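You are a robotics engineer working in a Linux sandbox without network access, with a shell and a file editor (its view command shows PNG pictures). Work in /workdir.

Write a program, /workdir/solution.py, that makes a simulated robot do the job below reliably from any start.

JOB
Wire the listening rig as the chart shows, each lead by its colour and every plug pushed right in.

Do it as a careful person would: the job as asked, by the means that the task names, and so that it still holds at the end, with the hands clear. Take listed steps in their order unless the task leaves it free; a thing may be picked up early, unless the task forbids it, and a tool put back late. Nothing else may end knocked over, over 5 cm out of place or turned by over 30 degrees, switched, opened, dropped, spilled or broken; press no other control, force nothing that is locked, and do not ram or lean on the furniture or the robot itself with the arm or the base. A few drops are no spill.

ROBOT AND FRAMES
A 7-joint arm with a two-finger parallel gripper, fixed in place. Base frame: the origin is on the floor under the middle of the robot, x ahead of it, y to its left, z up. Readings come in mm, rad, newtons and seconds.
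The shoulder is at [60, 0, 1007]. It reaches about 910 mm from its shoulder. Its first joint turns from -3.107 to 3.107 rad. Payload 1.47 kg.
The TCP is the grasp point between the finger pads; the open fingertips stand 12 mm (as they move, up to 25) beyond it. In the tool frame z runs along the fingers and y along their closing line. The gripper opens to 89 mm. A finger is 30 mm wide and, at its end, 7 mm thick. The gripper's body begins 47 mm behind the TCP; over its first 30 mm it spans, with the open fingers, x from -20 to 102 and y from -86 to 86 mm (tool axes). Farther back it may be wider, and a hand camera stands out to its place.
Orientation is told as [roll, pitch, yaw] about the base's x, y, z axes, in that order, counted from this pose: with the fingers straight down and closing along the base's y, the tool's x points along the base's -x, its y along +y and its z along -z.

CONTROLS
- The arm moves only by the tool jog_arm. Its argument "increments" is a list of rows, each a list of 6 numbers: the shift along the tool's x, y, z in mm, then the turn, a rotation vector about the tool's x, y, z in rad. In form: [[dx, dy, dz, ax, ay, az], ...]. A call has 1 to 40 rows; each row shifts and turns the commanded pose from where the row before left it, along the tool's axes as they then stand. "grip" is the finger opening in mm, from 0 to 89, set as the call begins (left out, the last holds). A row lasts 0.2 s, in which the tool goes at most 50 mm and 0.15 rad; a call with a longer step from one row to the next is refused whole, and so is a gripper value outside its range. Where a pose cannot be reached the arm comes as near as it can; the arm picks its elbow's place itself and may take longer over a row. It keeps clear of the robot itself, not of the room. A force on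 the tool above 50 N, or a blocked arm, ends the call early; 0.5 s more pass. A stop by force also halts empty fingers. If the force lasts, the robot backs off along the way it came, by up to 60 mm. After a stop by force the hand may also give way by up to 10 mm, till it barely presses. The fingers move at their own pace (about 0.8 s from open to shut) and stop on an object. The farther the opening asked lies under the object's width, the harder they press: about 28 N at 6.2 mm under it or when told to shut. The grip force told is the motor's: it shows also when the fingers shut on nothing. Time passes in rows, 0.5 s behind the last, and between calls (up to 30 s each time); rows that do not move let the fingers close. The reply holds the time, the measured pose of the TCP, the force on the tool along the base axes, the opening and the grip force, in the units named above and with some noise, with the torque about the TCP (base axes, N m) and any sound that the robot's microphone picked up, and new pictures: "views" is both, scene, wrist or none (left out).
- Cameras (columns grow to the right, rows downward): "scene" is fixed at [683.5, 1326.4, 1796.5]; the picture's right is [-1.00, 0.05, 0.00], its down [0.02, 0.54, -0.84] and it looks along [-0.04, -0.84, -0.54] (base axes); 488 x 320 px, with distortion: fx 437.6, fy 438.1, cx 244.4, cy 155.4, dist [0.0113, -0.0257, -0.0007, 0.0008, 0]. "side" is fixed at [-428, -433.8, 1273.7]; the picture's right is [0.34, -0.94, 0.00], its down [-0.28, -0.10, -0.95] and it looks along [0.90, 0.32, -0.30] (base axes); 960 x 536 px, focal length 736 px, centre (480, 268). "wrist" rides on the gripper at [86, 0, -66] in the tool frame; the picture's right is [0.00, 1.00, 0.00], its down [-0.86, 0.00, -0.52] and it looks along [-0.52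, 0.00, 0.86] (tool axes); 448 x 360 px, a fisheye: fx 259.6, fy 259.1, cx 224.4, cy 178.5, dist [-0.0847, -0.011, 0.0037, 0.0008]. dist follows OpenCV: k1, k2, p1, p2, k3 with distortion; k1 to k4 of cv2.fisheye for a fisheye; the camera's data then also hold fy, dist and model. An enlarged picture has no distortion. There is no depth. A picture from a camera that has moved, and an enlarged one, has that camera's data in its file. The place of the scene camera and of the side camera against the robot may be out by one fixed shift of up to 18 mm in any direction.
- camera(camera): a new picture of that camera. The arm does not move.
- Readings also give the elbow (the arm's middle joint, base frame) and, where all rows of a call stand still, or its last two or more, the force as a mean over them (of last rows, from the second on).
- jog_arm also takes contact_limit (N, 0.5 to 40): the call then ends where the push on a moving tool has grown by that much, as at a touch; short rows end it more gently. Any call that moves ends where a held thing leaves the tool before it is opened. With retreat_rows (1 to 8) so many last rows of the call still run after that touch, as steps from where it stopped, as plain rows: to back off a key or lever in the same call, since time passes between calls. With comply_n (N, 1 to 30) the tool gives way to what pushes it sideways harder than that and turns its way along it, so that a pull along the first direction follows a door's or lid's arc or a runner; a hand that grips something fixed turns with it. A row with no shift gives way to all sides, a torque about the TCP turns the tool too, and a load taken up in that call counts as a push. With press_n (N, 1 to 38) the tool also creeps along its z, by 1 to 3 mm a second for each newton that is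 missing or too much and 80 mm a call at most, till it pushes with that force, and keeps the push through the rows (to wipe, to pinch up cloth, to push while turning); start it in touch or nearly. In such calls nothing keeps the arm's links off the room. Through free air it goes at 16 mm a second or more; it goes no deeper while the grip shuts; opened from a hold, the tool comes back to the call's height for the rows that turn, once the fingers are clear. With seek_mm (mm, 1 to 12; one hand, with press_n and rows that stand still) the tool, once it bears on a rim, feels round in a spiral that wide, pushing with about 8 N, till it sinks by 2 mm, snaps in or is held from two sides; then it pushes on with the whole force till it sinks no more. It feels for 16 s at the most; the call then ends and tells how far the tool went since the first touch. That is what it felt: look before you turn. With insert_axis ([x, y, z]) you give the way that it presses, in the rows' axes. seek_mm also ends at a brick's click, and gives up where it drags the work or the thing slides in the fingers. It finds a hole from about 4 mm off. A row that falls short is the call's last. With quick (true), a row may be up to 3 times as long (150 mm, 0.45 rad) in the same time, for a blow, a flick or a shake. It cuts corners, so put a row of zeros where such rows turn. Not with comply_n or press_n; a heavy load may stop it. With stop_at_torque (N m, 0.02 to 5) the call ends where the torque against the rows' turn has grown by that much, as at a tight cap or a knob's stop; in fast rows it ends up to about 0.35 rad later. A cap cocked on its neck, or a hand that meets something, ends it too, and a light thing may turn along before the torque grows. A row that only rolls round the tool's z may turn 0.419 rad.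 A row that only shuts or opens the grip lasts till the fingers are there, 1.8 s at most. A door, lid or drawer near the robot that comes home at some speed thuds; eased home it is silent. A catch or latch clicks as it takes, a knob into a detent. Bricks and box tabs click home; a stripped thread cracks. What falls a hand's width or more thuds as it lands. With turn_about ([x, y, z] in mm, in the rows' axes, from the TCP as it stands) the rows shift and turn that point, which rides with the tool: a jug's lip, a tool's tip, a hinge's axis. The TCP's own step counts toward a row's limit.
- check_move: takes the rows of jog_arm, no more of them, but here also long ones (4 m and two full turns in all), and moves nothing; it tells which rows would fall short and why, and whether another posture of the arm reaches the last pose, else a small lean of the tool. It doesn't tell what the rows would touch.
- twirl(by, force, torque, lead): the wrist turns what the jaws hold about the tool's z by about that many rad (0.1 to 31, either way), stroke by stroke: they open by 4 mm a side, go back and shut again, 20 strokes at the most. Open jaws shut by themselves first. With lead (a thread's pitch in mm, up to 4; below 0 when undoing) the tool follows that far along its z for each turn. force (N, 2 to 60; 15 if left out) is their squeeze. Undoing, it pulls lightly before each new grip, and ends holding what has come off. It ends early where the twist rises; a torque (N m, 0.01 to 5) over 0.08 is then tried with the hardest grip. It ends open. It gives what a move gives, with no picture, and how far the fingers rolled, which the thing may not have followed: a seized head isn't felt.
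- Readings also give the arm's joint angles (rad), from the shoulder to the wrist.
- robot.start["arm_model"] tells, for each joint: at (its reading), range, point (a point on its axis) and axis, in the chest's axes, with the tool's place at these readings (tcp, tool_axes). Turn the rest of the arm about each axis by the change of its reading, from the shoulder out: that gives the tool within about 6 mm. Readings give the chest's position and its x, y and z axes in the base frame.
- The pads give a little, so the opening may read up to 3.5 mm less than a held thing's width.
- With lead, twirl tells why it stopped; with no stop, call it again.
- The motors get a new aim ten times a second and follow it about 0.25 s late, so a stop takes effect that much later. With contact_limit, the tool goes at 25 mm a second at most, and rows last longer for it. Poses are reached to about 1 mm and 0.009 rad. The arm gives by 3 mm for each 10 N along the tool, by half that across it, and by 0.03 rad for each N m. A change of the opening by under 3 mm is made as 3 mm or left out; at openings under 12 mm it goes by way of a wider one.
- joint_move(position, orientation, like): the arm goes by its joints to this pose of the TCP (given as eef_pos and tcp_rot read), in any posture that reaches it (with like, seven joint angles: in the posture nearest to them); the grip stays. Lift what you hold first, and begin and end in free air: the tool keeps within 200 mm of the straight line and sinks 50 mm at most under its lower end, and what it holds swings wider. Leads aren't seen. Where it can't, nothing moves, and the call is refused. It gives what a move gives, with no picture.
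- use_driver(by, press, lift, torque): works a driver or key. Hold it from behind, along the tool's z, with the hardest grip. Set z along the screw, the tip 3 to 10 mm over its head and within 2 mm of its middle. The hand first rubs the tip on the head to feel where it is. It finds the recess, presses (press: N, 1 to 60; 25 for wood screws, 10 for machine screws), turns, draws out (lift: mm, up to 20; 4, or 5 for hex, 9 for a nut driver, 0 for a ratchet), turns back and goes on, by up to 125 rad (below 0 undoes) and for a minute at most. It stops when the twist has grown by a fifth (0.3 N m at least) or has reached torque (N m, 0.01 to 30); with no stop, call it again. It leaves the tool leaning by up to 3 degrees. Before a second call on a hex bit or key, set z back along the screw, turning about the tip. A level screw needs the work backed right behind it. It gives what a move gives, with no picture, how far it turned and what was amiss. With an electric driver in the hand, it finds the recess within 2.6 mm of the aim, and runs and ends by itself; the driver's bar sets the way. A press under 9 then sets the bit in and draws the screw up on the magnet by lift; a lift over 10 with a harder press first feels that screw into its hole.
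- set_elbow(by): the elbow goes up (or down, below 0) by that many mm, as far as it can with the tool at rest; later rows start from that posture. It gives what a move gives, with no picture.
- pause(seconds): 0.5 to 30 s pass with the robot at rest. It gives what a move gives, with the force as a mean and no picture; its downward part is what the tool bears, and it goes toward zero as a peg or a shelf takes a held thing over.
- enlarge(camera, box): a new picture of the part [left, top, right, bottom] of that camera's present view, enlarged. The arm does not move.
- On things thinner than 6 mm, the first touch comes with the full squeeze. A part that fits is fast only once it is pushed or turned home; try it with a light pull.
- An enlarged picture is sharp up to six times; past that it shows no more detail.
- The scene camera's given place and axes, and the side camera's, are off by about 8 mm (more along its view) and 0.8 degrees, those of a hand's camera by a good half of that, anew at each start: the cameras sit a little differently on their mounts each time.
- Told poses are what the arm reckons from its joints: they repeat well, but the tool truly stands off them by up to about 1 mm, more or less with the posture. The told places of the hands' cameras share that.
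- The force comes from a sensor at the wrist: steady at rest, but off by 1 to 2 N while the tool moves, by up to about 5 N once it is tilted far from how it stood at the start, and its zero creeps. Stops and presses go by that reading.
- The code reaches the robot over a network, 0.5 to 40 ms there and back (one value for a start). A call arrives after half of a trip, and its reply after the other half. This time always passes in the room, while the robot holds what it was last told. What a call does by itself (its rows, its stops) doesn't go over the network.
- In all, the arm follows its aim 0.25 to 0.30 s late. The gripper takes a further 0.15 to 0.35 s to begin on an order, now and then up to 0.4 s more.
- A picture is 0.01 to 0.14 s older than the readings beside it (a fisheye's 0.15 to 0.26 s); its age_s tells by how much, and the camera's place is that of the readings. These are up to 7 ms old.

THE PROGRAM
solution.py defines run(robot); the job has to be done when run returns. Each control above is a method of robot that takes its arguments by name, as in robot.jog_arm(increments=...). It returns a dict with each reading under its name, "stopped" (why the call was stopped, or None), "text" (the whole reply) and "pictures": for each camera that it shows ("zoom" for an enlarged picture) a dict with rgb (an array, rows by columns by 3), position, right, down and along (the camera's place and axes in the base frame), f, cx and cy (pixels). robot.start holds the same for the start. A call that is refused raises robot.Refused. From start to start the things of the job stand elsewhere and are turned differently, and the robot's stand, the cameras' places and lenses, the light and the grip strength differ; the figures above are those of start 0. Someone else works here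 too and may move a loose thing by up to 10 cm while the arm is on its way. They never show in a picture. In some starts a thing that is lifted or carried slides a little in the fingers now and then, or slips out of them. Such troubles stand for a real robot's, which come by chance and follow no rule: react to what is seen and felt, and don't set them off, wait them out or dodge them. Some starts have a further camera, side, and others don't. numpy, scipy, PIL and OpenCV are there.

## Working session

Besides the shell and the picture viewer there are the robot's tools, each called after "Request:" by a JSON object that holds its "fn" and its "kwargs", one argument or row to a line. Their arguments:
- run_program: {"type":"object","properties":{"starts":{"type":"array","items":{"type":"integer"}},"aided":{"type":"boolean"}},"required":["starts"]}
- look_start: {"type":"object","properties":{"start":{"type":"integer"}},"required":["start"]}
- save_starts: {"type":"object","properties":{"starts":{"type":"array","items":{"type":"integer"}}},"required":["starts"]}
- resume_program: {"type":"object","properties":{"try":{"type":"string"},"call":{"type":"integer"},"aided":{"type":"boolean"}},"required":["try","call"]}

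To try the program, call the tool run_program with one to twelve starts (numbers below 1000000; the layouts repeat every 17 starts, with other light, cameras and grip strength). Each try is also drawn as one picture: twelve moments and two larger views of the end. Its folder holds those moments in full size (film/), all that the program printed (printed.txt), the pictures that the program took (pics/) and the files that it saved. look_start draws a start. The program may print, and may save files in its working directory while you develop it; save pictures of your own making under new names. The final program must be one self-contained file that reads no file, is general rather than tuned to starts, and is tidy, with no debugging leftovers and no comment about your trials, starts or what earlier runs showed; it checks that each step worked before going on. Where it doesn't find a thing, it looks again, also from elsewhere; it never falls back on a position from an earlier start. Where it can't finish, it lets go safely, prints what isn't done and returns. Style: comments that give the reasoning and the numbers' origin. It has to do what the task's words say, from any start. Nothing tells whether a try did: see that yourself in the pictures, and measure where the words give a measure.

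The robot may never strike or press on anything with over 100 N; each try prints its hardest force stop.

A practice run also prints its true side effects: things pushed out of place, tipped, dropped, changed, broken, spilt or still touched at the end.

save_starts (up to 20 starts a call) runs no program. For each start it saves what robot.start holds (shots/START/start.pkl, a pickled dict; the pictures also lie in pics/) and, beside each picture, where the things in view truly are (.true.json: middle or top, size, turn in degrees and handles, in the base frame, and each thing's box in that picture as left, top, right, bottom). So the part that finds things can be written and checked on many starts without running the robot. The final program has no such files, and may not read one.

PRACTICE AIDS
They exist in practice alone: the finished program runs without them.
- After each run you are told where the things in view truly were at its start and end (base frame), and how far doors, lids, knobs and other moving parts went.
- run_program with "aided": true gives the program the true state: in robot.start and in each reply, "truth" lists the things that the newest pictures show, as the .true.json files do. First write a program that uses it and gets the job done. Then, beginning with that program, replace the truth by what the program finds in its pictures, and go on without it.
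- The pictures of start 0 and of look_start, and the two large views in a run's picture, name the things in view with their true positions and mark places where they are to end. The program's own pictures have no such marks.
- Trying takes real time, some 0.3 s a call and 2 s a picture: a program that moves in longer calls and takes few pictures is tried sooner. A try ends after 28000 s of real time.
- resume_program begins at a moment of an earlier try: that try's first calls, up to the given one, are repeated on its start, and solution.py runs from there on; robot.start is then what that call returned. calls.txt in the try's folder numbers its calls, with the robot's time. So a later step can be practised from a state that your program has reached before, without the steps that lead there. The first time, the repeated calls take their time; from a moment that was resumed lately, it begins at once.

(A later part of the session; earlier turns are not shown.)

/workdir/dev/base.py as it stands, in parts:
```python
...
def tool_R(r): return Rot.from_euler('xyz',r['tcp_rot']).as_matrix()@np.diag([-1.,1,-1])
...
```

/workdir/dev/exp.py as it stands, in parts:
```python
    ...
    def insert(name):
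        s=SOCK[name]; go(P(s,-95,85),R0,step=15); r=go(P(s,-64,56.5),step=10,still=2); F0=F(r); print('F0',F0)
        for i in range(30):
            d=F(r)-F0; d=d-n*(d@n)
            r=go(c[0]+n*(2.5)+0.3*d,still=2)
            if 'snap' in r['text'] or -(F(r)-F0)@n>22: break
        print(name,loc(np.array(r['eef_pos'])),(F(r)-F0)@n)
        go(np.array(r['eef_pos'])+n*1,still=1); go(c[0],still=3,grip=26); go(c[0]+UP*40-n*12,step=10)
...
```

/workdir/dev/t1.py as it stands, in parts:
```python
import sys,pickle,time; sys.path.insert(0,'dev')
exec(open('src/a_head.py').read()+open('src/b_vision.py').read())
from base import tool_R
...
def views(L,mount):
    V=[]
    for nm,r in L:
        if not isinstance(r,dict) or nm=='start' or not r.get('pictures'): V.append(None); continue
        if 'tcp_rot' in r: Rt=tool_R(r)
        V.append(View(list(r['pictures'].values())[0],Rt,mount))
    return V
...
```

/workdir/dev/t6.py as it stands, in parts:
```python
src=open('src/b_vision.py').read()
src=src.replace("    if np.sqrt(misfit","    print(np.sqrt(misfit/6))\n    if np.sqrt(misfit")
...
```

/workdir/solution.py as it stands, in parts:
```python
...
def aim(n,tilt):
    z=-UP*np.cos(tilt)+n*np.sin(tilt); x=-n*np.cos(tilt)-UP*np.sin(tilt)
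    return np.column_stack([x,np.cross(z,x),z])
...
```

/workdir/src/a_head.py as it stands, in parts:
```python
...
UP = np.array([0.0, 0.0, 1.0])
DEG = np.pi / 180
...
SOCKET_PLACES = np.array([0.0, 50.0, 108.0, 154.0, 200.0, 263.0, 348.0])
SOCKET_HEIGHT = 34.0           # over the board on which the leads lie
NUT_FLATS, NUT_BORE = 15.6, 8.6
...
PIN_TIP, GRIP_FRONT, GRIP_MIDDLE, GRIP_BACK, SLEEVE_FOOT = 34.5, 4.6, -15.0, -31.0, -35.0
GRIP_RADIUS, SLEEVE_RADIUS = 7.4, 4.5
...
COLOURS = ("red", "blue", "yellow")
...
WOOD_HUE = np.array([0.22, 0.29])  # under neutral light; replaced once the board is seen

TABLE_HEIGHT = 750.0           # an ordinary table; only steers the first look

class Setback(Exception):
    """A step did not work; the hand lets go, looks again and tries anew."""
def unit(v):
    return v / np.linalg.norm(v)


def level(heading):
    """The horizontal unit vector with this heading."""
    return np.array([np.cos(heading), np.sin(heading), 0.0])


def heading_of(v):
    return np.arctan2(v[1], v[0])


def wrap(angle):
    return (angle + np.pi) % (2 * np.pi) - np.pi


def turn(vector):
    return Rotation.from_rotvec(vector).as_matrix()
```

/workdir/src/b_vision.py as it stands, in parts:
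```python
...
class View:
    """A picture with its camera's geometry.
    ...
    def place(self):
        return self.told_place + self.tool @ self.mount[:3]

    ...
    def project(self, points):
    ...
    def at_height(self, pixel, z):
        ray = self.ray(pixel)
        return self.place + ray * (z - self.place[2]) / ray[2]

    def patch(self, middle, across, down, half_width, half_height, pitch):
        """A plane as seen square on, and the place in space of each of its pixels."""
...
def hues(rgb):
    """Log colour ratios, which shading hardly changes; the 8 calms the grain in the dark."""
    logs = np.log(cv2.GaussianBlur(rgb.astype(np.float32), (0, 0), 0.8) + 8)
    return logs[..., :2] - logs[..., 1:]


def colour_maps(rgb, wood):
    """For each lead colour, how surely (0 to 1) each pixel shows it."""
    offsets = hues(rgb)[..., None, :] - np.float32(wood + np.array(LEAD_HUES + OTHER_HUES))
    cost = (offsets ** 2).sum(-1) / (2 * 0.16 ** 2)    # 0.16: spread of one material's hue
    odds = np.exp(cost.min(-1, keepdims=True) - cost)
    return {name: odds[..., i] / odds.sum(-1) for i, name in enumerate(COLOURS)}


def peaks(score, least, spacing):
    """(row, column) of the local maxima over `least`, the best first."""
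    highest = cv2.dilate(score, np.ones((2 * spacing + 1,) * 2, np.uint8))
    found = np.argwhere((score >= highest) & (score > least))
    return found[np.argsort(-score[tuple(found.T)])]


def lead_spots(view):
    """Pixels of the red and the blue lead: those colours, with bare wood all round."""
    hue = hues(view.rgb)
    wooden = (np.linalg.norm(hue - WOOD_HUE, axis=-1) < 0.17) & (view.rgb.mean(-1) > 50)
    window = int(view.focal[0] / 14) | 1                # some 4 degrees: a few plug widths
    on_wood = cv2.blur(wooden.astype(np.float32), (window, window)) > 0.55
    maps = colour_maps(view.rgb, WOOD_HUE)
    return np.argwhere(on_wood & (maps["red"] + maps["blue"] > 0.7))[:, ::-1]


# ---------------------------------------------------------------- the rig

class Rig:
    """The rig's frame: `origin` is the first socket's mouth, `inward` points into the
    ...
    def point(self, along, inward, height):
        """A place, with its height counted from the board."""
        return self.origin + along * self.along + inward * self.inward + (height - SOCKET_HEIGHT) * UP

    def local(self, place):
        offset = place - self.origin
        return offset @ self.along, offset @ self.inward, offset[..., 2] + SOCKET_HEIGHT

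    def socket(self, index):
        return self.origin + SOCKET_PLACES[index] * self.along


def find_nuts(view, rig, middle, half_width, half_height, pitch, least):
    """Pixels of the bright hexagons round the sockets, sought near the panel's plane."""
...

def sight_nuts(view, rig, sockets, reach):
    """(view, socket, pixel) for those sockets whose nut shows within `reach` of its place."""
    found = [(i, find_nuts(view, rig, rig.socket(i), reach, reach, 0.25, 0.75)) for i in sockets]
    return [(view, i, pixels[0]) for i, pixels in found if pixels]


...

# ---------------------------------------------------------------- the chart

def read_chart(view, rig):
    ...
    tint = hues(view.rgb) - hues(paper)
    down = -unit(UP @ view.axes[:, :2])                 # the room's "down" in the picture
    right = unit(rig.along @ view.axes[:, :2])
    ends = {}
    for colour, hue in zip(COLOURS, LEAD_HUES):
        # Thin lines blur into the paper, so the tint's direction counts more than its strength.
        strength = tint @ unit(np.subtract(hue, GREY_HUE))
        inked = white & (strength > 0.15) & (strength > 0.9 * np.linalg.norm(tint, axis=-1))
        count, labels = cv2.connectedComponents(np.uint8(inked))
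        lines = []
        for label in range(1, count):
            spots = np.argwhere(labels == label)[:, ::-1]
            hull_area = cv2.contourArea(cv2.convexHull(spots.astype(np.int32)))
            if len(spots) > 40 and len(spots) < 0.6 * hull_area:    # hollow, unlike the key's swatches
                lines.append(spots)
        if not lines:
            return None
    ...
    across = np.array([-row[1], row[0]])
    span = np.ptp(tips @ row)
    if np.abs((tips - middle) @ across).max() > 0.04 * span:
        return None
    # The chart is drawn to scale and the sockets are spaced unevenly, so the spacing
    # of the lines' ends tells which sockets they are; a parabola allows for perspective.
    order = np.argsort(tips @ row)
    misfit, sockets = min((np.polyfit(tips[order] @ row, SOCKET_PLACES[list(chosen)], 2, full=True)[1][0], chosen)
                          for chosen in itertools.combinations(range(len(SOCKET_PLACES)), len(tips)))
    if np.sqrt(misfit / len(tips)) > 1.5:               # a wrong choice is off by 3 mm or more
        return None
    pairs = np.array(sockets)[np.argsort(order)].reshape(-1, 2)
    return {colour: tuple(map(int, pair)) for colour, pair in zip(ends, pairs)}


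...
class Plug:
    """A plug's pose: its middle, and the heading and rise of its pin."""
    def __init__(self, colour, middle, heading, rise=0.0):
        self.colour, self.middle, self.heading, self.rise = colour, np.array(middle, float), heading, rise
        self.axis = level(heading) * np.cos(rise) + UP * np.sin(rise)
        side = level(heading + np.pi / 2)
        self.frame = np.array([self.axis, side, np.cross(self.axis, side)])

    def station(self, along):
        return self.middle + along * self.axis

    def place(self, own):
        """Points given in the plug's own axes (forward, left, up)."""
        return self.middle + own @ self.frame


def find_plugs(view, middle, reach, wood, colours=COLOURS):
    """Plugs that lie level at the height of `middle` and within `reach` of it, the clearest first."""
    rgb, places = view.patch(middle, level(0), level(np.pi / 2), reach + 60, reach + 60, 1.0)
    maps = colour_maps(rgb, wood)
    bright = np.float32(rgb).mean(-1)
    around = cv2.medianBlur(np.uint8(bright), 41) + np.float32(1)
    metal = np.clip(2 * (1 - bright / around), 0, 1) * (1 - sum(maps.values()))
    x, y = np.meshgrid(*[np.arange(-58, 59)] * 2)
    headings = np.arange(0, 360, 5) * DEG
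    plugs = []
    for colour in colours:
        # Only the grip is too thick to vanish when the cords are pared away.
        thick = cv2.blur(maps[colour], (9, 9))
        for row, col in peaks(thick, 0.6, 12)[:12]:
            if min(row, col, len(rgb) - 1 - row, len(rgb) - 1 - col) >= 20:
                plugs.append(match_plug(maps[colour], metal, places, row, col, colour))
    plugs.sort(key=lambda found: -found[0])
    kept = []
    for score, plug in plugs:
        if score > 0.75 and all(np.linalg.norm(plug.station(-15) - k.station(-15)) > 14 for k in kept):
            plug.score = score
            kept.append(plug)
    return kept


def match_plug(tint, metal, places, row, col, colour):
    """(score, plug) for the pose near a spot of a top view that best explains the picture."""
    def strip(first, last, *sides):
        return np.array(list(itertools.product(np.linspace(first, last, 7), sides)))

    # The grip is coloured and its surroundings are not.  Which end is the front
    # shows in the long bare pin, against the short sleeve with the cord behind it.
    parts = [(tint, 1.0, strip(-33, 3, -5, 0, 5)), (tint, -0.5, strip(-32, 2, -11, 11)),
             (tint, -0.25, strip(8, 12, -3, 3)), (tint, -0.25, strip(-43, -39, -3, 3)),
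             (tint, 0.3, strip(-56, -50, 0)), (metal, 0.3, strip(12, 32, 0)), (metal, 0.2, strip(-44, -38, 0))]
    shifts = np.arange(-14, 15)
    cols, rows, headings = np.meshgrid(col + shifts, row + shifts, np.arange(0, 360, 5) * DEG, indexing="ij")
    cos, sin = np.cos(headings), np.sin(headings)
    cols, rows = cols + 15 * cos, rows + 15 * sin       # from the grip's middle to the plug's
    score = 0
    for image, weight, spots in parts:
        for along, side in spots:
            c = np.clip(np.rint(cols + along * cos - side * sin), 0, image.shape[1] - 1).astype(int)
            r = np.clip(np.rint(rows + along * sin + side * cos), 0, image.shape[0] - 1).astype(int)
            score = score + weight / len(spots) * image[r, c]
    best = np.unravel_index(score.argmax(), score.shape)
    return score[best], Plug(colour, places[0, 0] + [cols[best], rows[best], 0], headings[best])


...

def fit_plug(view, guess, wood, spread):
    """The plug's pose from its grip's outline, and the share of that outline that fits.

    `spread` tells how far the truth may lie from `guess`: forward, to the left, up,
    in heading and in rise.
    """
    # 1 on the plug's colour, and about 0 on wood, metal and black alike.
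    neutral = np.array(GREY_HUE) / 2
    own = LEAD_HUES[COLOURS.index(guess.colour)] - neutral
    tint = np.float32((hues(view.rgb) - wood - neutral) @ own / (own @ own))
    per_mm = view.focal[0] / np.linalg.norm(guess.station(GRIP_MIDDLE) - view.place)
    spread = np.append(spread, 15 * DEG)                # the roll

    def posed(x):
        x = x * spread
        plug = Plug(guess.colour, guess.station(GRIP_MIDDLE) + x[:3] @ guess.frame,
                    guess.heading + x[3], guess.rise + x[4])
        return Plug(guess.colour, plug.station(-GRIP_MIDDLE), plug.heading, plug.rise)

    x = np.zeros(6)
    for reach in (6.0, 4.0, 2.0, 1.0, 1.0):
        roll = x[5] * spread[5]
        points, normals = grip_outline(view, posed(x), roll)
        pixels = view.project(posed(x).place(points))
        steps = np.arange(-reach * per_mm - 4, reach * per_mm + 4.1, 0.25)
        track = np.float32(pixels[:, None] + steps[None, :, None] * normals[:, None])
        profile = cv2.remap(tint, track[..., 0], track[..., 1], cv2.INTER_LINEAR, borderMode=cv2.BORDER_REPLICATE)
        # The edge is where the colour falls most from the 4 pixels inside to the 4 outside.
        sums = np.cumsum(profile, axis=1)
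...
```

```bash
cd /workdir && python3 - <<'E'
import pickle,cv2,numpy as np
L=pickle.load(open(f'runs/008_start1/log.pkl','rb'))
ims=[]
for i,(nm,r) in enumerate(L):
    if isinstance(r,dict) and 'wrist' in r.get('pictures',{}):
        print(i,nm,r.get('eef_pos')); ims.append(r['pictures']['wrist']['rgb'][::-1,::-1])
print(len(ims))
ims=ims[-8:]
while len(ims)%4: ims.append(ims[0]*0)
cv2.imwrite('v/a.png',np.vstack([np.hstack(ims[i:i+4]) for i in range(0,len(ims),4)])[...,::-1])
E
cat dev/exp.py
```

```text
0 look [551.4, -6.5, 1023.5]
1 look [550.7, -5.2, 1024.5]
2 look [550.6, -5.7, 1024.5]
3 look [550.4, -5.8, 1025.3]
4 look [550.5, -5.9, 1024.6]
5 look [550.5, -5.8, 1026.1]
6 look [550.4, -4.3, 1026.6]
7
STD={'time','eef_pos','tcp_rot','contact_force','mean force','wrist_torque','grip_width','grip_force','joint angles','elbow','chest position','chest axes',"joints allow a turn about the tool's z of"}
SOCK=dict(AUX=0,OUT=50.1,IN=108.1,LOW=154.2,HIGH=200.2,TW=263.2,WO=348)
def run(robot):
    np.set_printoptions(precision=1,suppress=True,linewidth=200)
    a=A(robot); k=Kin(robot.start)
    yaw=np.radians(-135.71); u=np.array([np.cos(yaw),np.sin(yaw),0]); n=np.array([-u[1],u[0],0])
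    o=np.array([483,-206,753.6])-373*u+74.5*n
    P=lambda a_,b,c:o+u*a_+n*b+UP*c
    loc=lambda X:np.array([(X-o)@u,(X-o)@n,X[2]-o[2]])
    T=np.radians(18); R0=aim(n,T)
    p=P(190,-200,280); q,e=k.ik(p,R0,-2.3)
    robot.joint_move(position=list(map(float,p)),orientation=rpy(R0),like=list(map(float,q)))
    c=[p,R0]
    def go(p,R=None,step=40,still=0,**kw):
        R=c[1] if R is None else R
        r=robot.jog_arm(increments=rows_to(c[0],c[1],p,R,step)+[[0]*6]*still,**kw); c[:]=p,R
        x=[l for l in r['text'].split('\n') if l.split(':')[0] not in STD]
        if x: print('   ',x)
        return r
    F=lambda r:np.array(r.get('mean force',r['contact_force']))
    def look():
        go(c[0]+UP*60)
        r=go(P(185,-170,270),aim(n,0),still=1,views='wrist',grip=89); a.keep('look',r)
        pl=[t for t in r['truth'] if 'plug' in t['name']]
        print(' | '.join(f"{t['name'][0]} {loc(np.array(t['centre']))} {(t['yaw']-np.degrees(yaw)+180)%360-180:.0f} {t['tilt']}" for t in pl))
        return pl
    def pick(t):
        y=np.radians(t['yaw']+90); d=np.array([np.cos(y),np.sin(y),0]); g=np.array(t['centre'])-21*d; g[2]=o[2]+30.3
        go(g+UP*70,aim(d,T),grip=26); go(g+UP*10,step=20); r=go(g,step=5,still=2); print('down F',F(r))
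        r=go(g,still=3,grip=0); print('grip',r['grip_width']); go(g+UP*55,step=15)
    def insert(name):
        s=SOCK[name]; go(P(s,-95,85),R0,step=15); r=go(P(s,-64,56.5),step=10,still=2); F0=F(r); print('F0',F0)
        for i in range(30):
            d=F(r)-F0; d=d-n*(d@n)
            r=go(c[0]+n*(2.5)+0.3*d,still=2)
            if 'snap' in r['text'] or -(F(r)-F0)@n>22: break
        print(name,loc(np.array(r['eef_pos'])),(F(r)-F0)@n)
        go(np.array(r['eef_pos'])+n*1,still=1); go(c[0],still=3,grip=26); go(c[0]+UP*40-n*12,step=10)
    def park(uu,nn):
        go(P(uu,nn-21,85),R0,step=15); go(P(uu,nn-21,31),step=10); go(c[0],still=3,grip=26); go(c[0]+UP*40,step=10)
    for col,near,dest in PLAN:
        pl=[t for t in look() if t['name'][0]==col and loc(np.array(t['centre']))[1]<-20]
        pick(min(pl,key=lambda t:abs(loc(np.array(t['centre']))[0]-near)))
        insert(dest) if isinstance(dest,str) else park(*dest)
    look()
```

View /workdir/v/a.png

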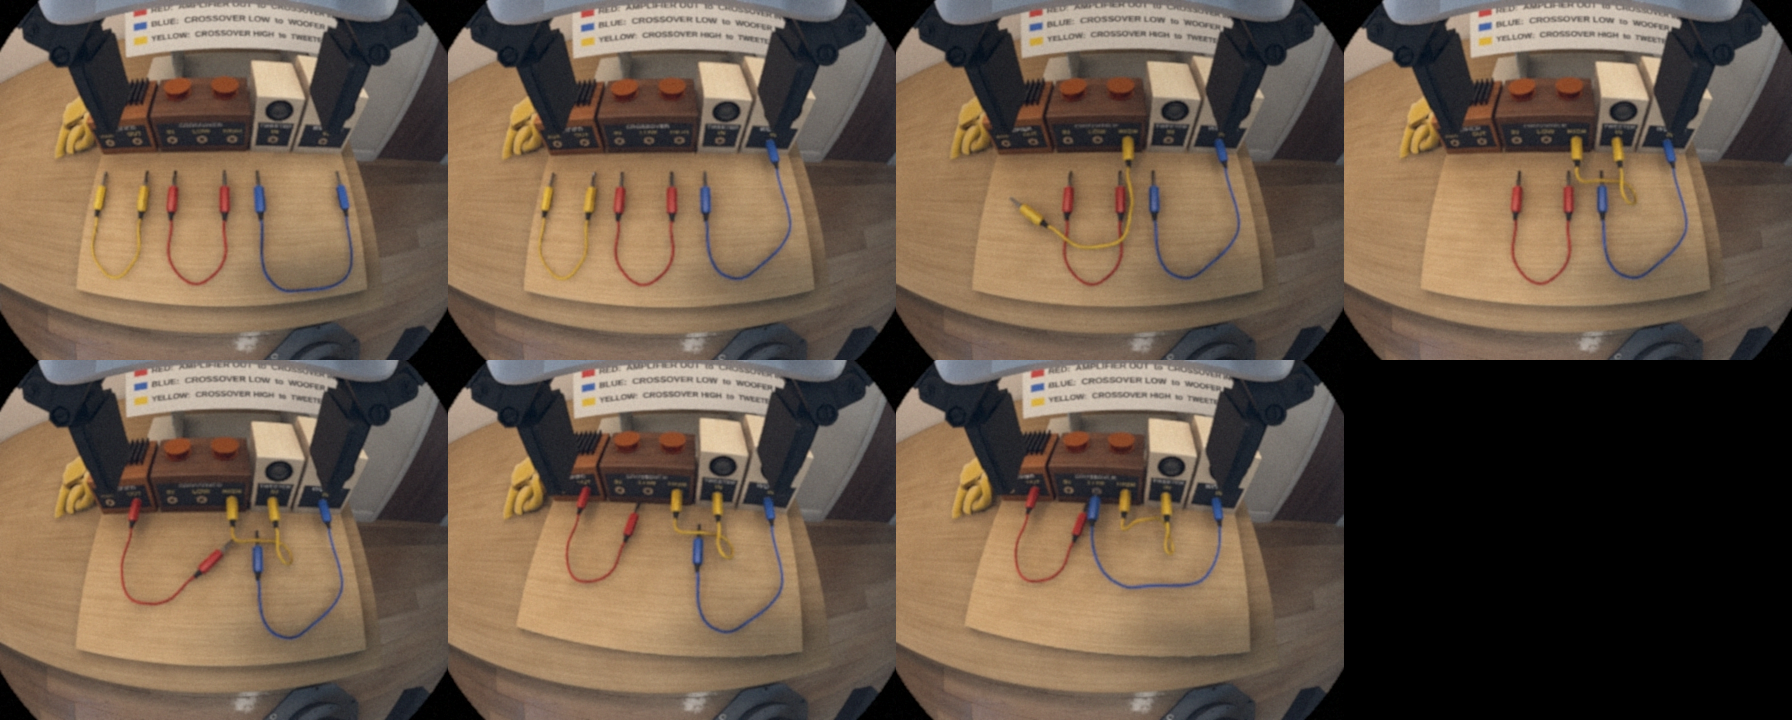

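```bash
cd /workdir && python3 - <<'E'
s=open('src/b_vision.py').read()
i=s.index("def sight_nuts("); j=s.index("# ---------------------------------------------------------------- the chart")
s=s[:i]+'''def fit_rig(eye, marks, guess, height_spread):
    """The rig from lines of sight out of `eye`; None if they don't show its pattern.

    Each of `marks` is (direction, the sockets that it may point at).  Some may be false.
    """
    marks = sorted((mark for mark in marks if mark[0][2] < -0.2), key=lambda mark: mark[0] @ guess.along)
    if len(marks) < 4:
        return None
    rays = np.array([ray for ray, _ in marks])
    barred = np.array([[0 if i in sockets else np.inf for _, sockets in marks] for i in SOCKETS])

    def misses(rig):
        offsets = rig.origin + SOCKET_PLACES[:, None] * rig.along - eye
        return np.linalg.norm(np.cross(offsets[:, None], rays[None]), axis=-1) + barred

    # Two lines onto a level row, a known length apart, fix the row in space.
    best, best_rank = None, (4, -np.inf)
    for (first, left), (second, right) in itertools.combinations(marks, 2):
        first, second = first / -first[2], second / -second[2]
        along = unit(second - first + 1e-9)
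        for i, j in itertools.product(left, right):
            drop = (SOCKET_PLACES[j] - SOCKET_PLACES[i]) / np.linalg.norm(second - first + 1e-9)
            rig = Rig(eye + drop * first - SOCKET_PLACES[i] * along, heading_of(along) + np.pi / 2)
            if i < j and abs(rig.board - guess.board) < 6 + 3 * height_spread and along @ guess.along > 0.7:
                off = misses(rig).min(1)
                rank = ((off < 2.5).sum(), -off[off < 2.5].sum())
                if rank > best_rank:
                    best, best_rank = rig, rank
    if best is None:
        return None
    pairs = [(i, rays[row.argmin()]) for i, row in enumerate(misses(best)) if row.min() < 2.5]

    def errors(x):
        rig = Rig(x[:3], x[3])
        across = [np.cross(rig.socket(i) - eye, ray) / 0.4 for i, ray in pairs]    # 0.4 mm: a sighting's error
        return np.append(across, (rig.board - guess.board) / height_spread)

    x = least_squares(errors, [*best.origin, best.heading], x_scale=[1, 1, 1, 0.003], loss="soft_l1").x
    return Rig(x[:3], x[3])


'''+s[j:]
i=s.index("def lead_spots(")
j=s.index("# ---------------------------------------------------------------- the rig")
s=s[:j].rstrip()+'''


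def calibrate_mount(views, tcp):
    """Fit the hand camera's mount, in place, to the open fingertips; True if that worked.

    The views have different backgrounds, so only the fingers are dark in all of them.
    `tcp` is where the tool stood for the first.
    """
    view = views[0]
    grey = np.max([np.float32(v.rgb).mean(-1) for v in views], axis=0)
    tips = tcp + np.array([FINGERTIP * [1, side, 1] for side in (-1, 1)]) @ view.tool.T
    view.mount[:] = 0
    seen = []
    for expected in view.project(tips):
        steps = np.arange(-25, 25, 0.25)                # pixels; the mount's error makes up to 18
        x, y = np.float32(np.meshgrid(expected[0] + steps, expected[1] + steps))
        window = cv2.remap(grey, x, y, cv2.INTER_LINEAR)
        dark, light = np.percentile(window, (5, 95))
        nearby = np.clip(cv2.dilate(window, np.ones((25, 25), np.uint8)), dark + 40, max(light, dark + 40))
        _, labels, stats, _ = cv2.connectedComponentsWithStats(np.uint8(window < (dark + nearby) / 2))
        finger = labels == 1 + stats[1:, cv2.CC_STAT_AREA].argmax()
        top = np.argmax(finger.sum(1) > 24)
        end = np.argwhere(finger[top + 8:top + 24])[:, 1]
        if top == 0 or not 40 < len(end) / 16 < 85:     # a fingertip is 13 to 18 pixels wide
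            return False
        column = round(end.mean())
        row = finger[:, max(column - 10, 0):column + 11].argmax(0).mean() - 0.5
        seen.append([x[0, 0] + end.mean() / 4, y[0, 0] + row / 4])

    def errors(mount):
        view.mount[:] = mount
        return np.append((view.project(tips) - seen) / 0.3, mount / MOUNT_SPREAD)

    fit = least_squares(errors, np.zeros(6), x_scale=MOUNT_SPREAD)
    view.mount[:] = fit.x if fit.cost < 12 else 0       # 12: five standard deviations
    return fit.cost < 12


'''+s[j:]
s=s.replace('''    x, y = np.meshgrid(*[np.arange(-58, 59)] * 2)
    headings = np.arange(0, 360, 5) * DEG
''','')
s=s.replace('''        if score > 0.75 and all(np.linalg.norm(plug.station(-15) - k.station(-15)) > 14 for k in kept):
            plug.score = score
''','''        # A clear plug scores 0.9 to 1.5; bends of a cord and the duster reach 0.8.
        if score > 0.85 and all(np.linalg.norm(plug.grip - other.grip) > 14 for other in kept):
            plug.score = score
''')
s=s.replace('''        self.frame = np.array([self.axis, side, np.cross(self.axis, side)])
''','''        self.frame = np.array([self.axis, side, np.cross(self.axis, side)])
        self.grip, self.tip = self.station(GRIP_MIDDLE), self.station(PIN_TIP)
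''')
s=s.replace("guess.station(GRIP_MIDDLE)","guess.grip")
s=s.replace("count, labels = cv2.connectedComponents(np.uint8(inked))","# Closing bridges the gap where another line crosses this one.\n        count, labels = cv2.connectedComponents(cv2.morphologyEx(np.uint8(inked), cv2.MORPH_CLOSE, np.ones((5, 5))))")
s=s.replace("for chosen in itertools.combinations(range(len(SOCKET_PLACES)), len(tips)))","for chosen in itertools.combinations(SOCKETS, len(tips)))").replace("a wrong choice is off by 3 mm or more","a wrong choice is off by 4 mm or more")
open('src/b_vision.py','w').write(s)
s=open('src/a_head.py').read()
s=s.replace("SOCKET_HEIGHT = 34.0 ","SOCKETS = range(len(SOCKET_PLACES))\nSOCKET_HEIGHT = 34.0 ")
s=s.replace("TABLE_HEIGHT =","""# The hand.  The fingertip is the middle of the end edge that the camera sees, in
# the tool's axes with the fingers wide open, measured in pictures.
FINGERTIP = np.array([16.4, 47.7, 9.0])
MOUNT_SPREAD = np.array([4.0] * 3 + [0.4 * DEG] * 3)    # the hand camera's stated error
WIDE_OPEN = 89.0
AJAR = 26.0                    # 5 mm of room on either side of a plug, yet slim enough between two
# Leaning back by this much, the hand clears the boxes in front and its camera
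# clears the board behind, and the camera looks along the pin between the fingers.
LEAN = 18 * DEG
TOUCH_HEIGHT = 28.8            # of the TCP over the board when the leaning fingertips touch it
GRASP_STATION = -21.0          # under the TCP; the pads then lie on the grip alone
CARRY_HEIGHT = 85.0            # of the TCP; a held plug then passes 13 mm over the seated ones

TABLE_HEIGHT =""")
open('src/a_head.py','w').write(s)
E
cat > src/c_arm.py <<'E'
# ---------------------------------------------------------------- the hand

def leaning(heading, lean):
    """The tool's axes with the fingers pointing down and, by `lean`, toward `heading`."""
    ahead = level(heading)
    z = ahead * np.sin(lean) - UP * np.cos(lean)
    x = -ahead * np.cos(lean) - UP * np.sin(lean)
    return np.column_stack([x, np.cross(z, x), z])


class Hand:
    """The gripper with its camera, steered by poses in the base frame.

    `place` and `axes` are the measured pose; `aim` and `aim_axes` the commanded one,
    from which the robot counts its rows.
    """

    DOWN = np.diag([-1.0, 1.0, -1.0])                   # the tool's axes at zero roll, pitch and yaw

    def __init__(self, robot):
        self.robot, self.mount = robot, np.zeros(6)
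        self.note(robot.start)
        self.aim, self.aim_axes = self.place, self.axes
        self.first_place = self.place
        self.first_view = View(robot.start["pictures"]["wrist"], self.axes, self.mount)

    def note(self, reply):
        self.place = np.array(reply["eef_pos"], float)
        self.axes = Rotation.from_euler("xyz", reply["tcp_rot"]).as_matrix() @ self.DOWN
        self.force = np.array(reply.get("mean force", reply["contact_force"]), float)
        self.opening, self.told = reply["grip_width"], reply["text"]
        self.joints = np.array(reply["joint angles"])

    def rows(self, place, axes, step):
        """Rows for a straight way at `step` mm a row, and 0.12 rad at most (0.15 is the limit)."""
        rotation = Rotation.from_matrix(self.aim_axes.T @ axes).as_rotvec()
        count = int(max(np.linalg.norm(place - self.aim) / step, np.linalg.norm(rotation) / 0.12)) + 1
        count = min(count, 36)
        return [[*((place - self.aim) @ self.aim_axes @ turn(rotation * k / count) / count).tolist(),
                 *(rotation / count).tolist()] for k in range(count)]

    def move(self, place, axes=None, step=40.0, still=0, **options):
        """Go straight to a pose and wait `still` rows there; False if the way ended early."""
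        axes = self.aim_axes if axes is None else axes
        reply = self.robot.jog_arm(increments=self.rows(place, axes, step) + [[0.0] * 6] * still, **options)
        self.note(reply)
        arrived = not reply["stopped"] and "out of reach" not in self.told
        self.aim, self.aim_axes = (place, axes) if arrived else (self.place, self.axes)
        return arrived

    def set_opening(self, opening):
        """Four rows give the fingers time for their delay and their way."""
        return self.move(self.aim, still=4, grip=opening)

    def swing(self, place, axes):
        """Go by the joints, into a posture with the elbow up and the wrist well off its limits."""
        azimuth = heading_of(place)
        # The last joint makes up for what the first turns too much or too little.
        roll = wrap(azimuth - heading_of(-axes[:, 0]) - np.pi)
        angles = Rotation.from_matrix(axes @ self.DOWN).as_euler("xyz")
        self.note(self.robot.joint_move(position=place.tolist(), orientation=angles.tolist(),
                                        like=[azimuth, 0.0, 0.0, 1.8, 0.0, 1.3, float(np.clip(roll, -2.9, 2.9))]))
        arrived = np.linalg.norm(self.place - place) < 5
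        self.aim, self.aim_axes = (place, axes) if arrived else (self.place, self.axes)

    def picture(self):
        return View(self.robot.camera(camera="wrist")["pictures"]["wrist"], self.axes, self.mount)

    def close_up(self, middle, radius):
        """An enlarged picture of what lies within `radius` of the place `middle`."""
        view = self.first_view                          # the camera sits on the tool as it did then
        spot = self.first_place + view.tool @ self.axes.T @ (middle - self.place)
        half = min(view.focal[0] * np.arctan(radius / np.linalg.norm(spot - view.place)), 170)
        x, y = np.clip(view.project(spot), half, np.array(view.rgb.shape[1::-1]) - half)
        box = [round(v) for v in (x - half, y - half, x + half, y + half)]
        return View(self.robot.enlarge(camera="wrist", box=box)["pictures"]["zoom"], self.axes, self.mount)


E
python3 - <<'E'
import pickle,numpy as np,sys
sys.path.insert(0,'/workdir/dev')
from base import *
for s in (0,3,8):
    L=pickle.load(open(f'/workdir/runs/009_start{s}/log.pkl','rb'))
    for i in (0,3,4,16):
        r=L[i][1]; R=tool_R(r); p=r['eef_pos']
        print(s,i,r['joint angles'],round(np.arctan2(p[1],p[0]),2),round(np.arctan2(-R[1,0],-R[0,0]),2))
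print(L[0][1]['arm_model']['range'],L[16][1]['text'])
E
```

```text
0 0 [0.733, -0.241, -0.061, 1.827, -0.009, 1.555, -2.461] 0.58 -0.0
0 3 [0.152, -0.044, -0.056, 1.754, -0.007, 1.431, -2.555] 0.08 -0.49
0 4 [0.147, 0.14, -0.065, 1.709, 0.009, 1.295, -2.244] 0.08 -0.81
0 16 [0.168, 0.644, -0.002, 1.604, -0.382, 0.754, -1.897] 0.09 -0.82
3 0 [1.379, -0.707, -0.808, 1.997, -0.49, 1.669, -2.484] 0.13 -0.0
3 3 [0.476, -0.257, -0.003, 1.974, -0.003, 1.422, -2.543] 0.41 -0.13
3 4 [0.429, -0.024, 0.035, 1.904, 0.007, 1.264, -1.909] 0.41 -0.77
3 16 [0.456, 0.527, 0.044, 1.773, -0.459, 0.798, -1.564] 0.37 -0.77
8 0 [-0.702, -0.251, 0.204, 2.025, 0.051, 1.363, 2.627] -0.41 -0.0
8 3 [-0.562, 0.023, -0.143, 1.679, 0.005, 1.44, -2.562] -0.63 -1.28
8 4 [-0.565, 0.206, -0.164, 1.625, 0.035, 1.312, -2.311] -0.64 -1.57
8 16 [-0.539, 0.698, -0.11, 1.522, -0.269, 0.761, -2.007] -0.63 -1.57
[[-3.05433, 3.05433], [-2.02458, 2.05949], [-3.05433, 3.05433], [-0.05236, 3.15905], [-3.05433, 3.05433], [-1.65806, 3.10669], [-3.05433, 3.05433]] time: 19.9
eef_pos: [575.7, -423.3, 828.9]
tcp_rot: [-0.002, -0.312, -1.571]
contact_force: [0.0, 0.4, -0.3]
mean force: [0.24, -0.12, -0.18]
wrist_torque: [-0.07, 0.0, -0.01]
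grip_width: 26.4
grip_force: 0.1
joint angles: [-0.539, 0.698, -0.11, 1.522, -0.269, 0.761, -2.007]
elbow: [253.1, -122.0, 1198.0]
joints allow a turn about the tool's z of: [5.76, -1.222]
chest position: [0.1, 0.1, 1006.9]
chest axes: [[1.0, 0.0, 0.0], [0.0, 1.0, 0.0], [0.0, 0.0, 1.0]]
```

```bash
cd /workdir && python3 - <<'E'
s=open('src/c_arm.py').read()
old=s[s.index('        arrived = not reply["stopped"] and'):s.index('    def set_opening')]
s=s.replace(old,'''        if "out of reach" in self.told:
            self.aim, self.aim_axes = self.place, self.axes
            return False
        if reply["stopped"]:                            # the robot's aim is as far along as the tool got
            way = place - self.aim
            share = np.clip((self.place - self.aim) @ way / (way @ way + 1e-9), 0, 1)
            rotation = Rotation.from_matrix(self.aim_axes.T @ axes).as_rotvec()
            place, axes = self.aim + share * way, self.aim_axes @ turn(share * rotation)
            if np.linalg.norm(place - self.place) > 2:
                place, axes = self.place, self.axes
        self.aim, self.aim_axes = place, axes
        return not reply["stopped"]

''')
open('src/c_arm.py','w').write(s)
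s=open('src/b_vision.py').read()
i=s.index("def find_plugs("); j=s.index("def match_plug(")
s=s[:i]+'''def grip_spots(maps):
    """(colour, row, column) of what may be grips in a top view of 1 mm a pixel."""
    # Only a grip is thick enough to fill a square of 9 mm; a cord fills half.
    return [(colour, row, col) for colour in COLOURS
            for row, col in peaks(cv2.blur(maps[colour], (9, 9)), 0.6, 12)[:12]]


def find_plugs(view, middle, reach, wood):
    """Plugs that lie level at the height of `middle` and within `reach` of it, the clearest first."""
    rgb, places = view.patch(middle, level(0), level(np.pi / 2), reach, reach, 1.0)
    maps = colour_maps(rgb, wood)
    bright = np.float32(rgb).mean(-1)
    around = cv2.medianBlur(np.uint8(bright), 41) + np.float32(1)
    metal = np.clip(2 * (1 - bright / around), 0, 1) * (1 - sum(maps.values()))
    found = [match_plug(maps[colour], metal, places, row, col, colour) for colour, row, col in grip_spots(maps)]
    plugs = []
    for score, plug in sorted(found, key=lambda pair: -pair[0]):
        # A clear plug scores 0.9 to 1.5; bends of a cord and the duster reach 0.8.
        if score > 0.85 and all(np.linalg.norm(plug.grip - other.grip) > 14 for other in plugs):
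            plug.score = score  #DBG
            plugs.append(plug)
    return plugs


def find_raised_plugs(view, middle, rig, wood):
    """Plugs near `middle` that look as if they stood at the sockets' height, pointing inward."""
    rgb, places = view.patch(middle, rig.along, rig.inward, 150, 130, 1.0)
    plugs = []
    for colour, row, col in grip_spots(colour_maps(rgb, wood)):
        guess = Plug(colour, places[row, col] - GRIP_MIDDLE * rig.inward, rig.heading)
        plug, share = fit_plug(view, guess, wood, [8, 4, 0.3, 8 * DEG, 0.5 * DEG], 12.0)
        if share > 0.6 and all(np.linalg.norm(plug.grip - other.grip) > 10 for other in plugs):
            plug.score = share  #DBG
            plugs.append(plug)
    return plugs


'''+s[j:]
s=s.replace("def fit_plug(view, guess, wood, spread):","def fit_plug(view, guess, wood, spread, first_reach=6.0):")
s=s.replace("    in heading and in rise.\n","    in heading and in rise.  Edges are sought within `first_reach`, then ever nearer.\n")
s=s.replace("for reach in (6.0, 4.0, 2.0, 1.0, 1.0):","for reach in (first_reach, 4.0, 2.0, 1.0, 1.0):")
open('src/b_vision.py','w').write(s)
s=open('src/a_head.py').read()
s=s.replace("GRASP_STATION = -21.0          # under the TCP; the pads then lie on the grip alone","GRASP_STATION = -24.0          # under the TCP; the pads then lie on the grip, 7 mm short of its front")
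open('src/a_head.py','w').write(s)
E
cat > src/d_job.py <<'E'
# ---------------------------------------------------------------- the job

FLIP = True  #DBG


def dbg(*a):  #DBG
    print(*[np.round(x, 1) if isinstance(x, (np.ndarray, float, tuple)) else x for x in a])  #DBG


class Wiring:
    """The job, with what is known about the rig, the chart and the plugs."""

    def __init__(self, robot):
        self.hand = Hand(robot)
        self.wood = WOOD_HUE
        self.rig = None
        self.chart = {}                                 # colour: its two sockets
        self.loose = []                                 # plugs that lie on the board
        self.plugged = {}                               # socket: the plug that stands in it
        self.open_views = [self.hand.first_view]        # pictures that show the open fingers
        self.taken_at = None                            # the pose in which the held plug was grasped

    def show(self, plug):  #DBG
        return f"{plug.colour[0]}{np.round(self.rig.local(plug.middle), 1)}{wrap(plug.heading - self.rig.heading) / DEG:.1f},{plug.rise / DEG:.1f}".replace('  ', ' ')  #DBG

    # -------- looking

    def likely_places(self):
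        """Where the start's pictures show leads on wood; then places all over the reach."""
        for name, picture in self.hand.robot.start["pictures"].items():
            view = View(picture)
            spots = lead_spots(view)
            if len(spots) > 20:
                place = view.at_height(np.median(spots, axis=0), TABLE_HEIGHT)
                if 300 < np.linalg.norm(place[:2]) < 850:
                    yield place
        for azimuth in (0, -35, 35, -70, 70):
            yield 550 * level(azimuth * DEG) + TABLE_HEIGHT * UP

    def find_rig(self):
        """Find the leads from above, and the sockets at which their plugs point."""
        for place in self.likely_places():
            heading = heading_of(place) - 0.5           # turned this way, the wrist is off its limit
            self.hand.swing(place - 80 * level(heading) + 330 * UP, leaning(heading, 0))
            self.open_views.append(self.hand.picture())
            plugs = find_plugs(self.open_views[-1], place, 340, self.wood)
            groups = [[p for p in plugs if p.axis @ plug.axis > np.cos(15 * DEG)] for plug in plugs]
            group = max(groups, key=len, default=[])
            if len(group) >= 3:
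                inward = unit(sum(plug.axis for plug in group))
                middle = np.mean([plug.tip for plug in group], axis=0) + 40 * inward + SOCKET_HEIGHT * UP
                guess = Rig(middle, heading_of(inward))
                self.rig = Rig(middle - SOCKET_PLACES.mean() * guess.along, guess.heading)
                if self.survey(height_spread=40.0):
                    return True
        return False

    def read_chart(self):
        """Read the chart, which stands behind the rig, from over the leads."""
        hand, rig = self.hand, self.rig
        for along, lean, radius in ((175, 45, 260), (175, 45, 400), (75, 50, 330), (275, 50, 330)):
            hand.move(rig.point(along, -170, 400), leaning(rig.heading, lean * DEG), still=1)
            self.open_views.append(hand.picture())
            self.chart = read_chart(hand.close_up(rig.point(along, 240, 230), radius), rig)
            if self.chart:
                return True
        return False

    def survey(self, height_spread=1.0):
        """Find the rig and all plugs anew, since any of them may have moved; False if not found."""
        hand = self.hand
        for along, inward, height in ((175, -190, 250), (175, -200, 340), (90, -190, 300), (260, -190, 300)):
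            guess = self.rig
            hand.move(guess.point(along, inward, height), leaning(guess.heading, 10 * DEG), still=1, grip=WIDE_OPEN)
            wide = hand.picture()
            marks, raised = [], []
            for half in (along - 135, along + 135):
                middle = guess.point(half, 0, SOCKET_HEIGHT)
                view = hand.close_up(middle, 0.6 * height)
                marks += [(view.ray(p), SOCKETS) for p in find_nuts(view, guess, middle, 170, 110, 0.7, 0.6)[:8]]
                raised += find_raised_plugs(view, middle, guess, self.wood) if self.chart else []
            marks += [(unit(p.station(GRIP_FRONT) - wide.place), self.chart[p.colour]) for p in raised]
            rig = fit_rig(wide.place, marks, guess, height_spread)
            if rig:
                break
        else:
            return False
        self.rig = rig
        self.open_views.append(wide)
        board, _ = wide.patch(rig.point(175, -130, 0), rig.along, rig.inward, 170, 110, 2.0)
        self.wood = np.median(hues(board), axis=(0, 1))
        self.plugged = {}
        for plug, socket in itertools.product(raised, SOCKETS):
            if abs((plug.tip - rig.socket(socket)) @ rig.along) < 4 and -3 < self.gap(plug) < PIN_TIP - GRIP_FRONT:
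                self.plugged[socket] = plug
        # A plug in a socket would also pass for one that lies farther along the line of sight.
        self.loose = [plug for plug in find_plugs(wide, rig.point(175, -110, GRIP_RADIUS), 340, self.wood)
                      if rig.local(plug.grip)[1] < -5 and all(
                          np.linalg.norm(np.cross(other.grip - wide.place, unit(plug.grip - wide.place))) > 10
                          or other.colour != plug.colour for other in self.plugged.values())]
        dbg(' survey', rig.origin, rig.heading / DEG, len(marks), 'in', {k: round(float(self.gap(p)), 1) for k, p in self.plugged.items()}, [self.show(p) for p in self.loose])  #DBG
        return True

    def gap(self, plug):
        """How far the plug's grip stands off the panel."""
        return -self.rig.local(plug.station(GRIP_FRONT))[1]

    def open_sockets(self, colour):
        """This lead's sockets that lack a plug that is right in (a picture tells that to 1 mm)."""
        return [socket for socket in self.chart[colour] if socket not in self.plugged
                or self.plugged[socket].colour != colour or self.gap(self.plugged[socket]) > 2.5]

    # -------- taking a plug

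    def pick(self, plug):
        """Take a plug off the board and lift it."""
        hand = self.hand
        over = plug.station(GRASP_STATION) + (CARRY_HEIGHT - GRIP_RADIUS) * UP
        hand.move(over, leaning(plug.heading, LEAN), still=1, grip=AJAR)
        plug, share = fit_plug(hand.close_up(plug.grip, 45), plug, self.wood, [5, 5, 3, 10 * DEG, 5 * DEG])
        dbg(' pick', self.show(plug), share)  #DBG
        if share < 0.5:
            raise Setback("the plug is no longer where it was")
        spot, axes = plug.station(GRASP_STATION), leaning(plug.heading, LEAN)
        spot[2] = self.rig.board + TOUCH_HEIGHT
        hand.move(spot + 45 * UP, axes, still=1)
        hand.move(spot + 6 * UP, step=5, contact_limit=4)
        hand.move(spot - 4 * UP, step=1, contact_limit=3)
        board = hand.place[2] - TOUCH_HEIGHT
        dbg('  touch', board - self.rig.board, hand.force)  #DBG
        if board > plug.grip[2] - 2:
            raise Setback("the fingers can't get down beside the plug")
        hand.move(hand.aim + 1.5 * UP)
        self.taken_at = hand.aim, hand.aim_axes
        hand.set_opening(0)
        self.check_hold()
        self.carry(hand.aim + 3 * UP)
        self.carry(hand.aim - 20 * level(plug.heading) + 5 * UP)
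        self.carry(hand.aim + (self.rig.board + CARRY_HEIGHT - hand.aim[2]) * UP)

    def check_hold(self):
        """The grip is 15 mm over its flats and 16 over its edges."""
        if not 13 < self.hand.opening < 17.5:
            raise Setback(f"the fingers hold no plug (opening {self.hand.opening} mm)")

    def carry(self, place, axes=None, still=0):
        """Move the held plug; the cord pulls with 2 N or so, much more means that it has snagged."""
        arrived = self.hand.move(place, axes, step=10, still=still, contact_limit=8)
        self.check_hold()
        if not arrived:
            dbg(self.hand.told[:300])  #DBG
            raise Setback("the plug's way is blocked")

    def look_at_held(self, colour):
        """The held plug's pose, and the picture, which also shows what lies ahead of the pin."""
        hand = self.hand
        heading = heading_of(hand.axes[:, 1]) - np.pi / 2
        held = leaning(0, LEAN).T @ [-GRASP_STATION, 0, GRIP_RADIUS - TOUCH_HEIGHT - 1.5]
        guess = Plug(colour, hand.place + hand.axes @ held, heading, np.arcsin(hand.axes[:, 2] @ level(heading)) - LEAN)
        view = hand.close_up(guess.station(-5), 36)
        plug, share = fit_plug(view, guess, self.wood, [4, 1, 4, 1.5 * DEG, 8 * DEG])
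        dbg('  held', (plug.grip - guess.grip) @ guess.frame.T, (plug.heading - guess.heading) / DEG, (plug.rise - guess.rise) / DEG, share, hand.opening)  #DBG
        if share < 0.5:
            raise Setback("the plug doesn't lie in the fingers as it should")
        return plug, view

    # -------- plugging in

    def line_up(self, colour, socket):
        """Bring the held plug onto the socket's axis; returns how far its tip is from the mouth."""
        hand, rig = self.hand, self.rig
        height = SOCKET_HEIGHT + TOUCH_HEIGHT + 1.5 - GRIP_RADIUS
        stand = rig.point(SOCKET_PLACES[socket], GRASP_STATION - PIN_TIP - 40, height)
        self.carry(stand + (CARRY_HEIGHT - height) * UP, leaning(rig.heading, LEAN))
        self.carry(stand, still=1)
        plug, view = self.look_at_held(colour)
        mouth = rig.socket(socket)
        nuts = find_nuts(view, rig, mouth, 8, 8, 0.25, 0.6)
        if nuts:
            # The picture gives the line of sight; the place along it is the survey's.
            ray = view.ray(nuts[0])
            weights = np.array([0.3, 1.0, 1.0]) * (np.array([rig.along, rig.inward, UP]) @ ray)
            known = np.array([0.3, 1.0, 1.0]) * (np.array([rig.along, rig.inward, UP]) @ (mouth - view.place))
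            mouth = view.place + ray * (weights @ known) / (weights @ weights)
        shift = mouth - plug.tip
        dbg('  nut', len(nuts), np.array(rig.local(mouth)) - rig.local(rig.socket(socket)), 'shift', shift @ np.array([rig.along, rig.inward, UP]).T)  #DBG
        self.carry(hand.place + shift - 6 * rig.inward, still=2)
        return 6.0

    def push_home(self, distance):
        """Push the plug in, yielding to side forces so that the pin doesn't bind."""
        hand, inward = self.hand, self.rig.inward
        start, rest = hand.place, hand.force
        full, depth, push, snapped, trace = PIN_TIP - GRIP_FRONT, -distance, 0.0, False, []
        side = np.zeros(3)
        while push < 20 and depth < full + 5:
            step = 2.5 if depth < full - 5 else 1.5
            hand.move(hand.aim + step * inward + 0.3 * side, still=2)
            self.check_hold()
            depth = (hand.place - start) @ inward - distance
            push = (rest - hand.force) @ inward
            side = hand.force - rest + push * inward
            trace.append(f"{depth:.0f}:{push:.0f}" + "!" * ("snap" in hand.told))  #DBG
            if snapped:
                break
            snapped = "snap" in hand.told
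            if depth < 6 and push > 5:
                break
        dbg('  push', ' '.join(trace), 'drift', (hand.place - start) @ np.array([self.rig.along, UP]).T, depth)  #DBG
        hand.move(hand.place, still=1)
        if not snapped:
            self.carry(start)
            raise Setback("the plug did not go home")
        self.let_go()

    def let_go(self):
        hand = self.hand
        hand.set_opening(AJAR)
        self.taken_at = None
        hand.move(hand.aim + 40 * UP - 12 * self.rig.inward, step=10)

    def recover(self):
        """Lay a plug that is still held back where it was taken, and free the hand."""
        hand = self.hand
        if self.taken_at and hand.opening > 10:
            place, axes = self.taken_at
            if np.linalg.norm(hand.place - place) > 5:
                hand.move(hand.aim + (self.rig.board + CARRY_HEIGHT - hand.aim[2]) * UP, step=10, contact_limit=8)
                hand.move(place + (hand.aim[2] - place[2]) * UP, axes, step=10, contact_limit=8)
                hand.move(hand.aim + (place[2] - hand.aim[2]) * UP, step=5, contact_limit=3)
        self.let_go()

    def next_move(self, colour):
        """The loose plug to take next, and its socket."""
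        plugs = sorted((p for p in self.loose if p.colour == colour), key=lambda p: self.rig.local(p.grip)[0])
        sockets = self.open_sockets(colour)
        if not plugs:
            raise Setback(f"no loose {colour} plug is to be seen")
        rightward = np.mean(SOCKET_PLACES[sockets]) > np.mean([self.rig.local(p.grip)[0] for p in plugs])
        if FLIP and colour == "yellow": return plugs[-1], sockets[0]  #DBG
        return (plugs[-1], sockets[-1]) if rightward else (plugs[0], sockets[0])

    def run(self):
        if not (self.find_rig() and self.read_chart()):
            return
        ok = calibrate_mount(self.open_views, self.hand.first_place)
        dbg('mount', ok, self.hand.mount[:3], self.chart)  #DBG
        self.survey(height_spread=8.0)
        for colour in ("yellow", "red", "blue"):
            for _ in range(4):
                if not self.open_sockets(colour):
                    break
                try:
                    plug, socket = self.next_move(colour)
                    dbg(colour, socket)  #DBG
                    self.pick(plug)
                    self.push_home(self.line_up(colour, socket))
                except Setback as setback:
                    print("Setback:", setback)
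                    self.recover()
                self.survey()


def run(robot):
    Wiring(robot).run()
E
cat > dev/build.py <<'E'
import sys,re
src=''.join(open(f'/workdir/src/{f}.py').read() for f in ('a_head','b_vision','c_arm','d_job'))
if 'final' in sys.argv:
    src='\n'.join(l for l in src.split('\n') if '#DBG' not in l)
    src=re.sub(r'\n{4,}','\n\n\n',src); src=re.sub(r'\n\n\n( +\S)',r'\n\n\1',src)
else:
    src+=open('/workdir/dev/wrap.py').read()
    for a in sys.argv[1:]: src+='\n'+(open(a).read() if a.endswith('.py') else a)+'\n'
open('/workdir/solution.py','w').write(src)
compile(src,'s','exec')
E
cat > dev/wrap.py <<'E'


import pickle, traceback, io, contextlib
np.set_printoptions(suppress=True, linewidth=200)
class Proxy:
    def __init__(s, robot): s.r = robot; s.start = robot.start; s.Refused = robot.Refused; s.log = [('start', {}, robot.start)]
    def __getattr__(s, name):
        def call(**k):
            r = getattr(s.r, name)(**k); s.log.append((name, k, r)); return r
        return call
_run = run
def run(robot):
    global PX
    PX = Proxy(robot); out = io.StringIO()
    try:
        with contextlib.redirect_stdout(out): _run(PX)
    except Exception: out.write(traceback.format_exc())
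    pickle.dump(PX.log, open('log.pkl', 'wb')); open('out.txt', 'w').write(out.getvalue())
    L = out.getvalue().split('\n')
    print('\n'.join(l[:150] for l in L if l[:1] not in ' ' and not l.startswith(('red', 'blue', 'yellow', 'mount')))[-700:])
E
python3 dev/build.py && echo ok
```

```text
ok
```

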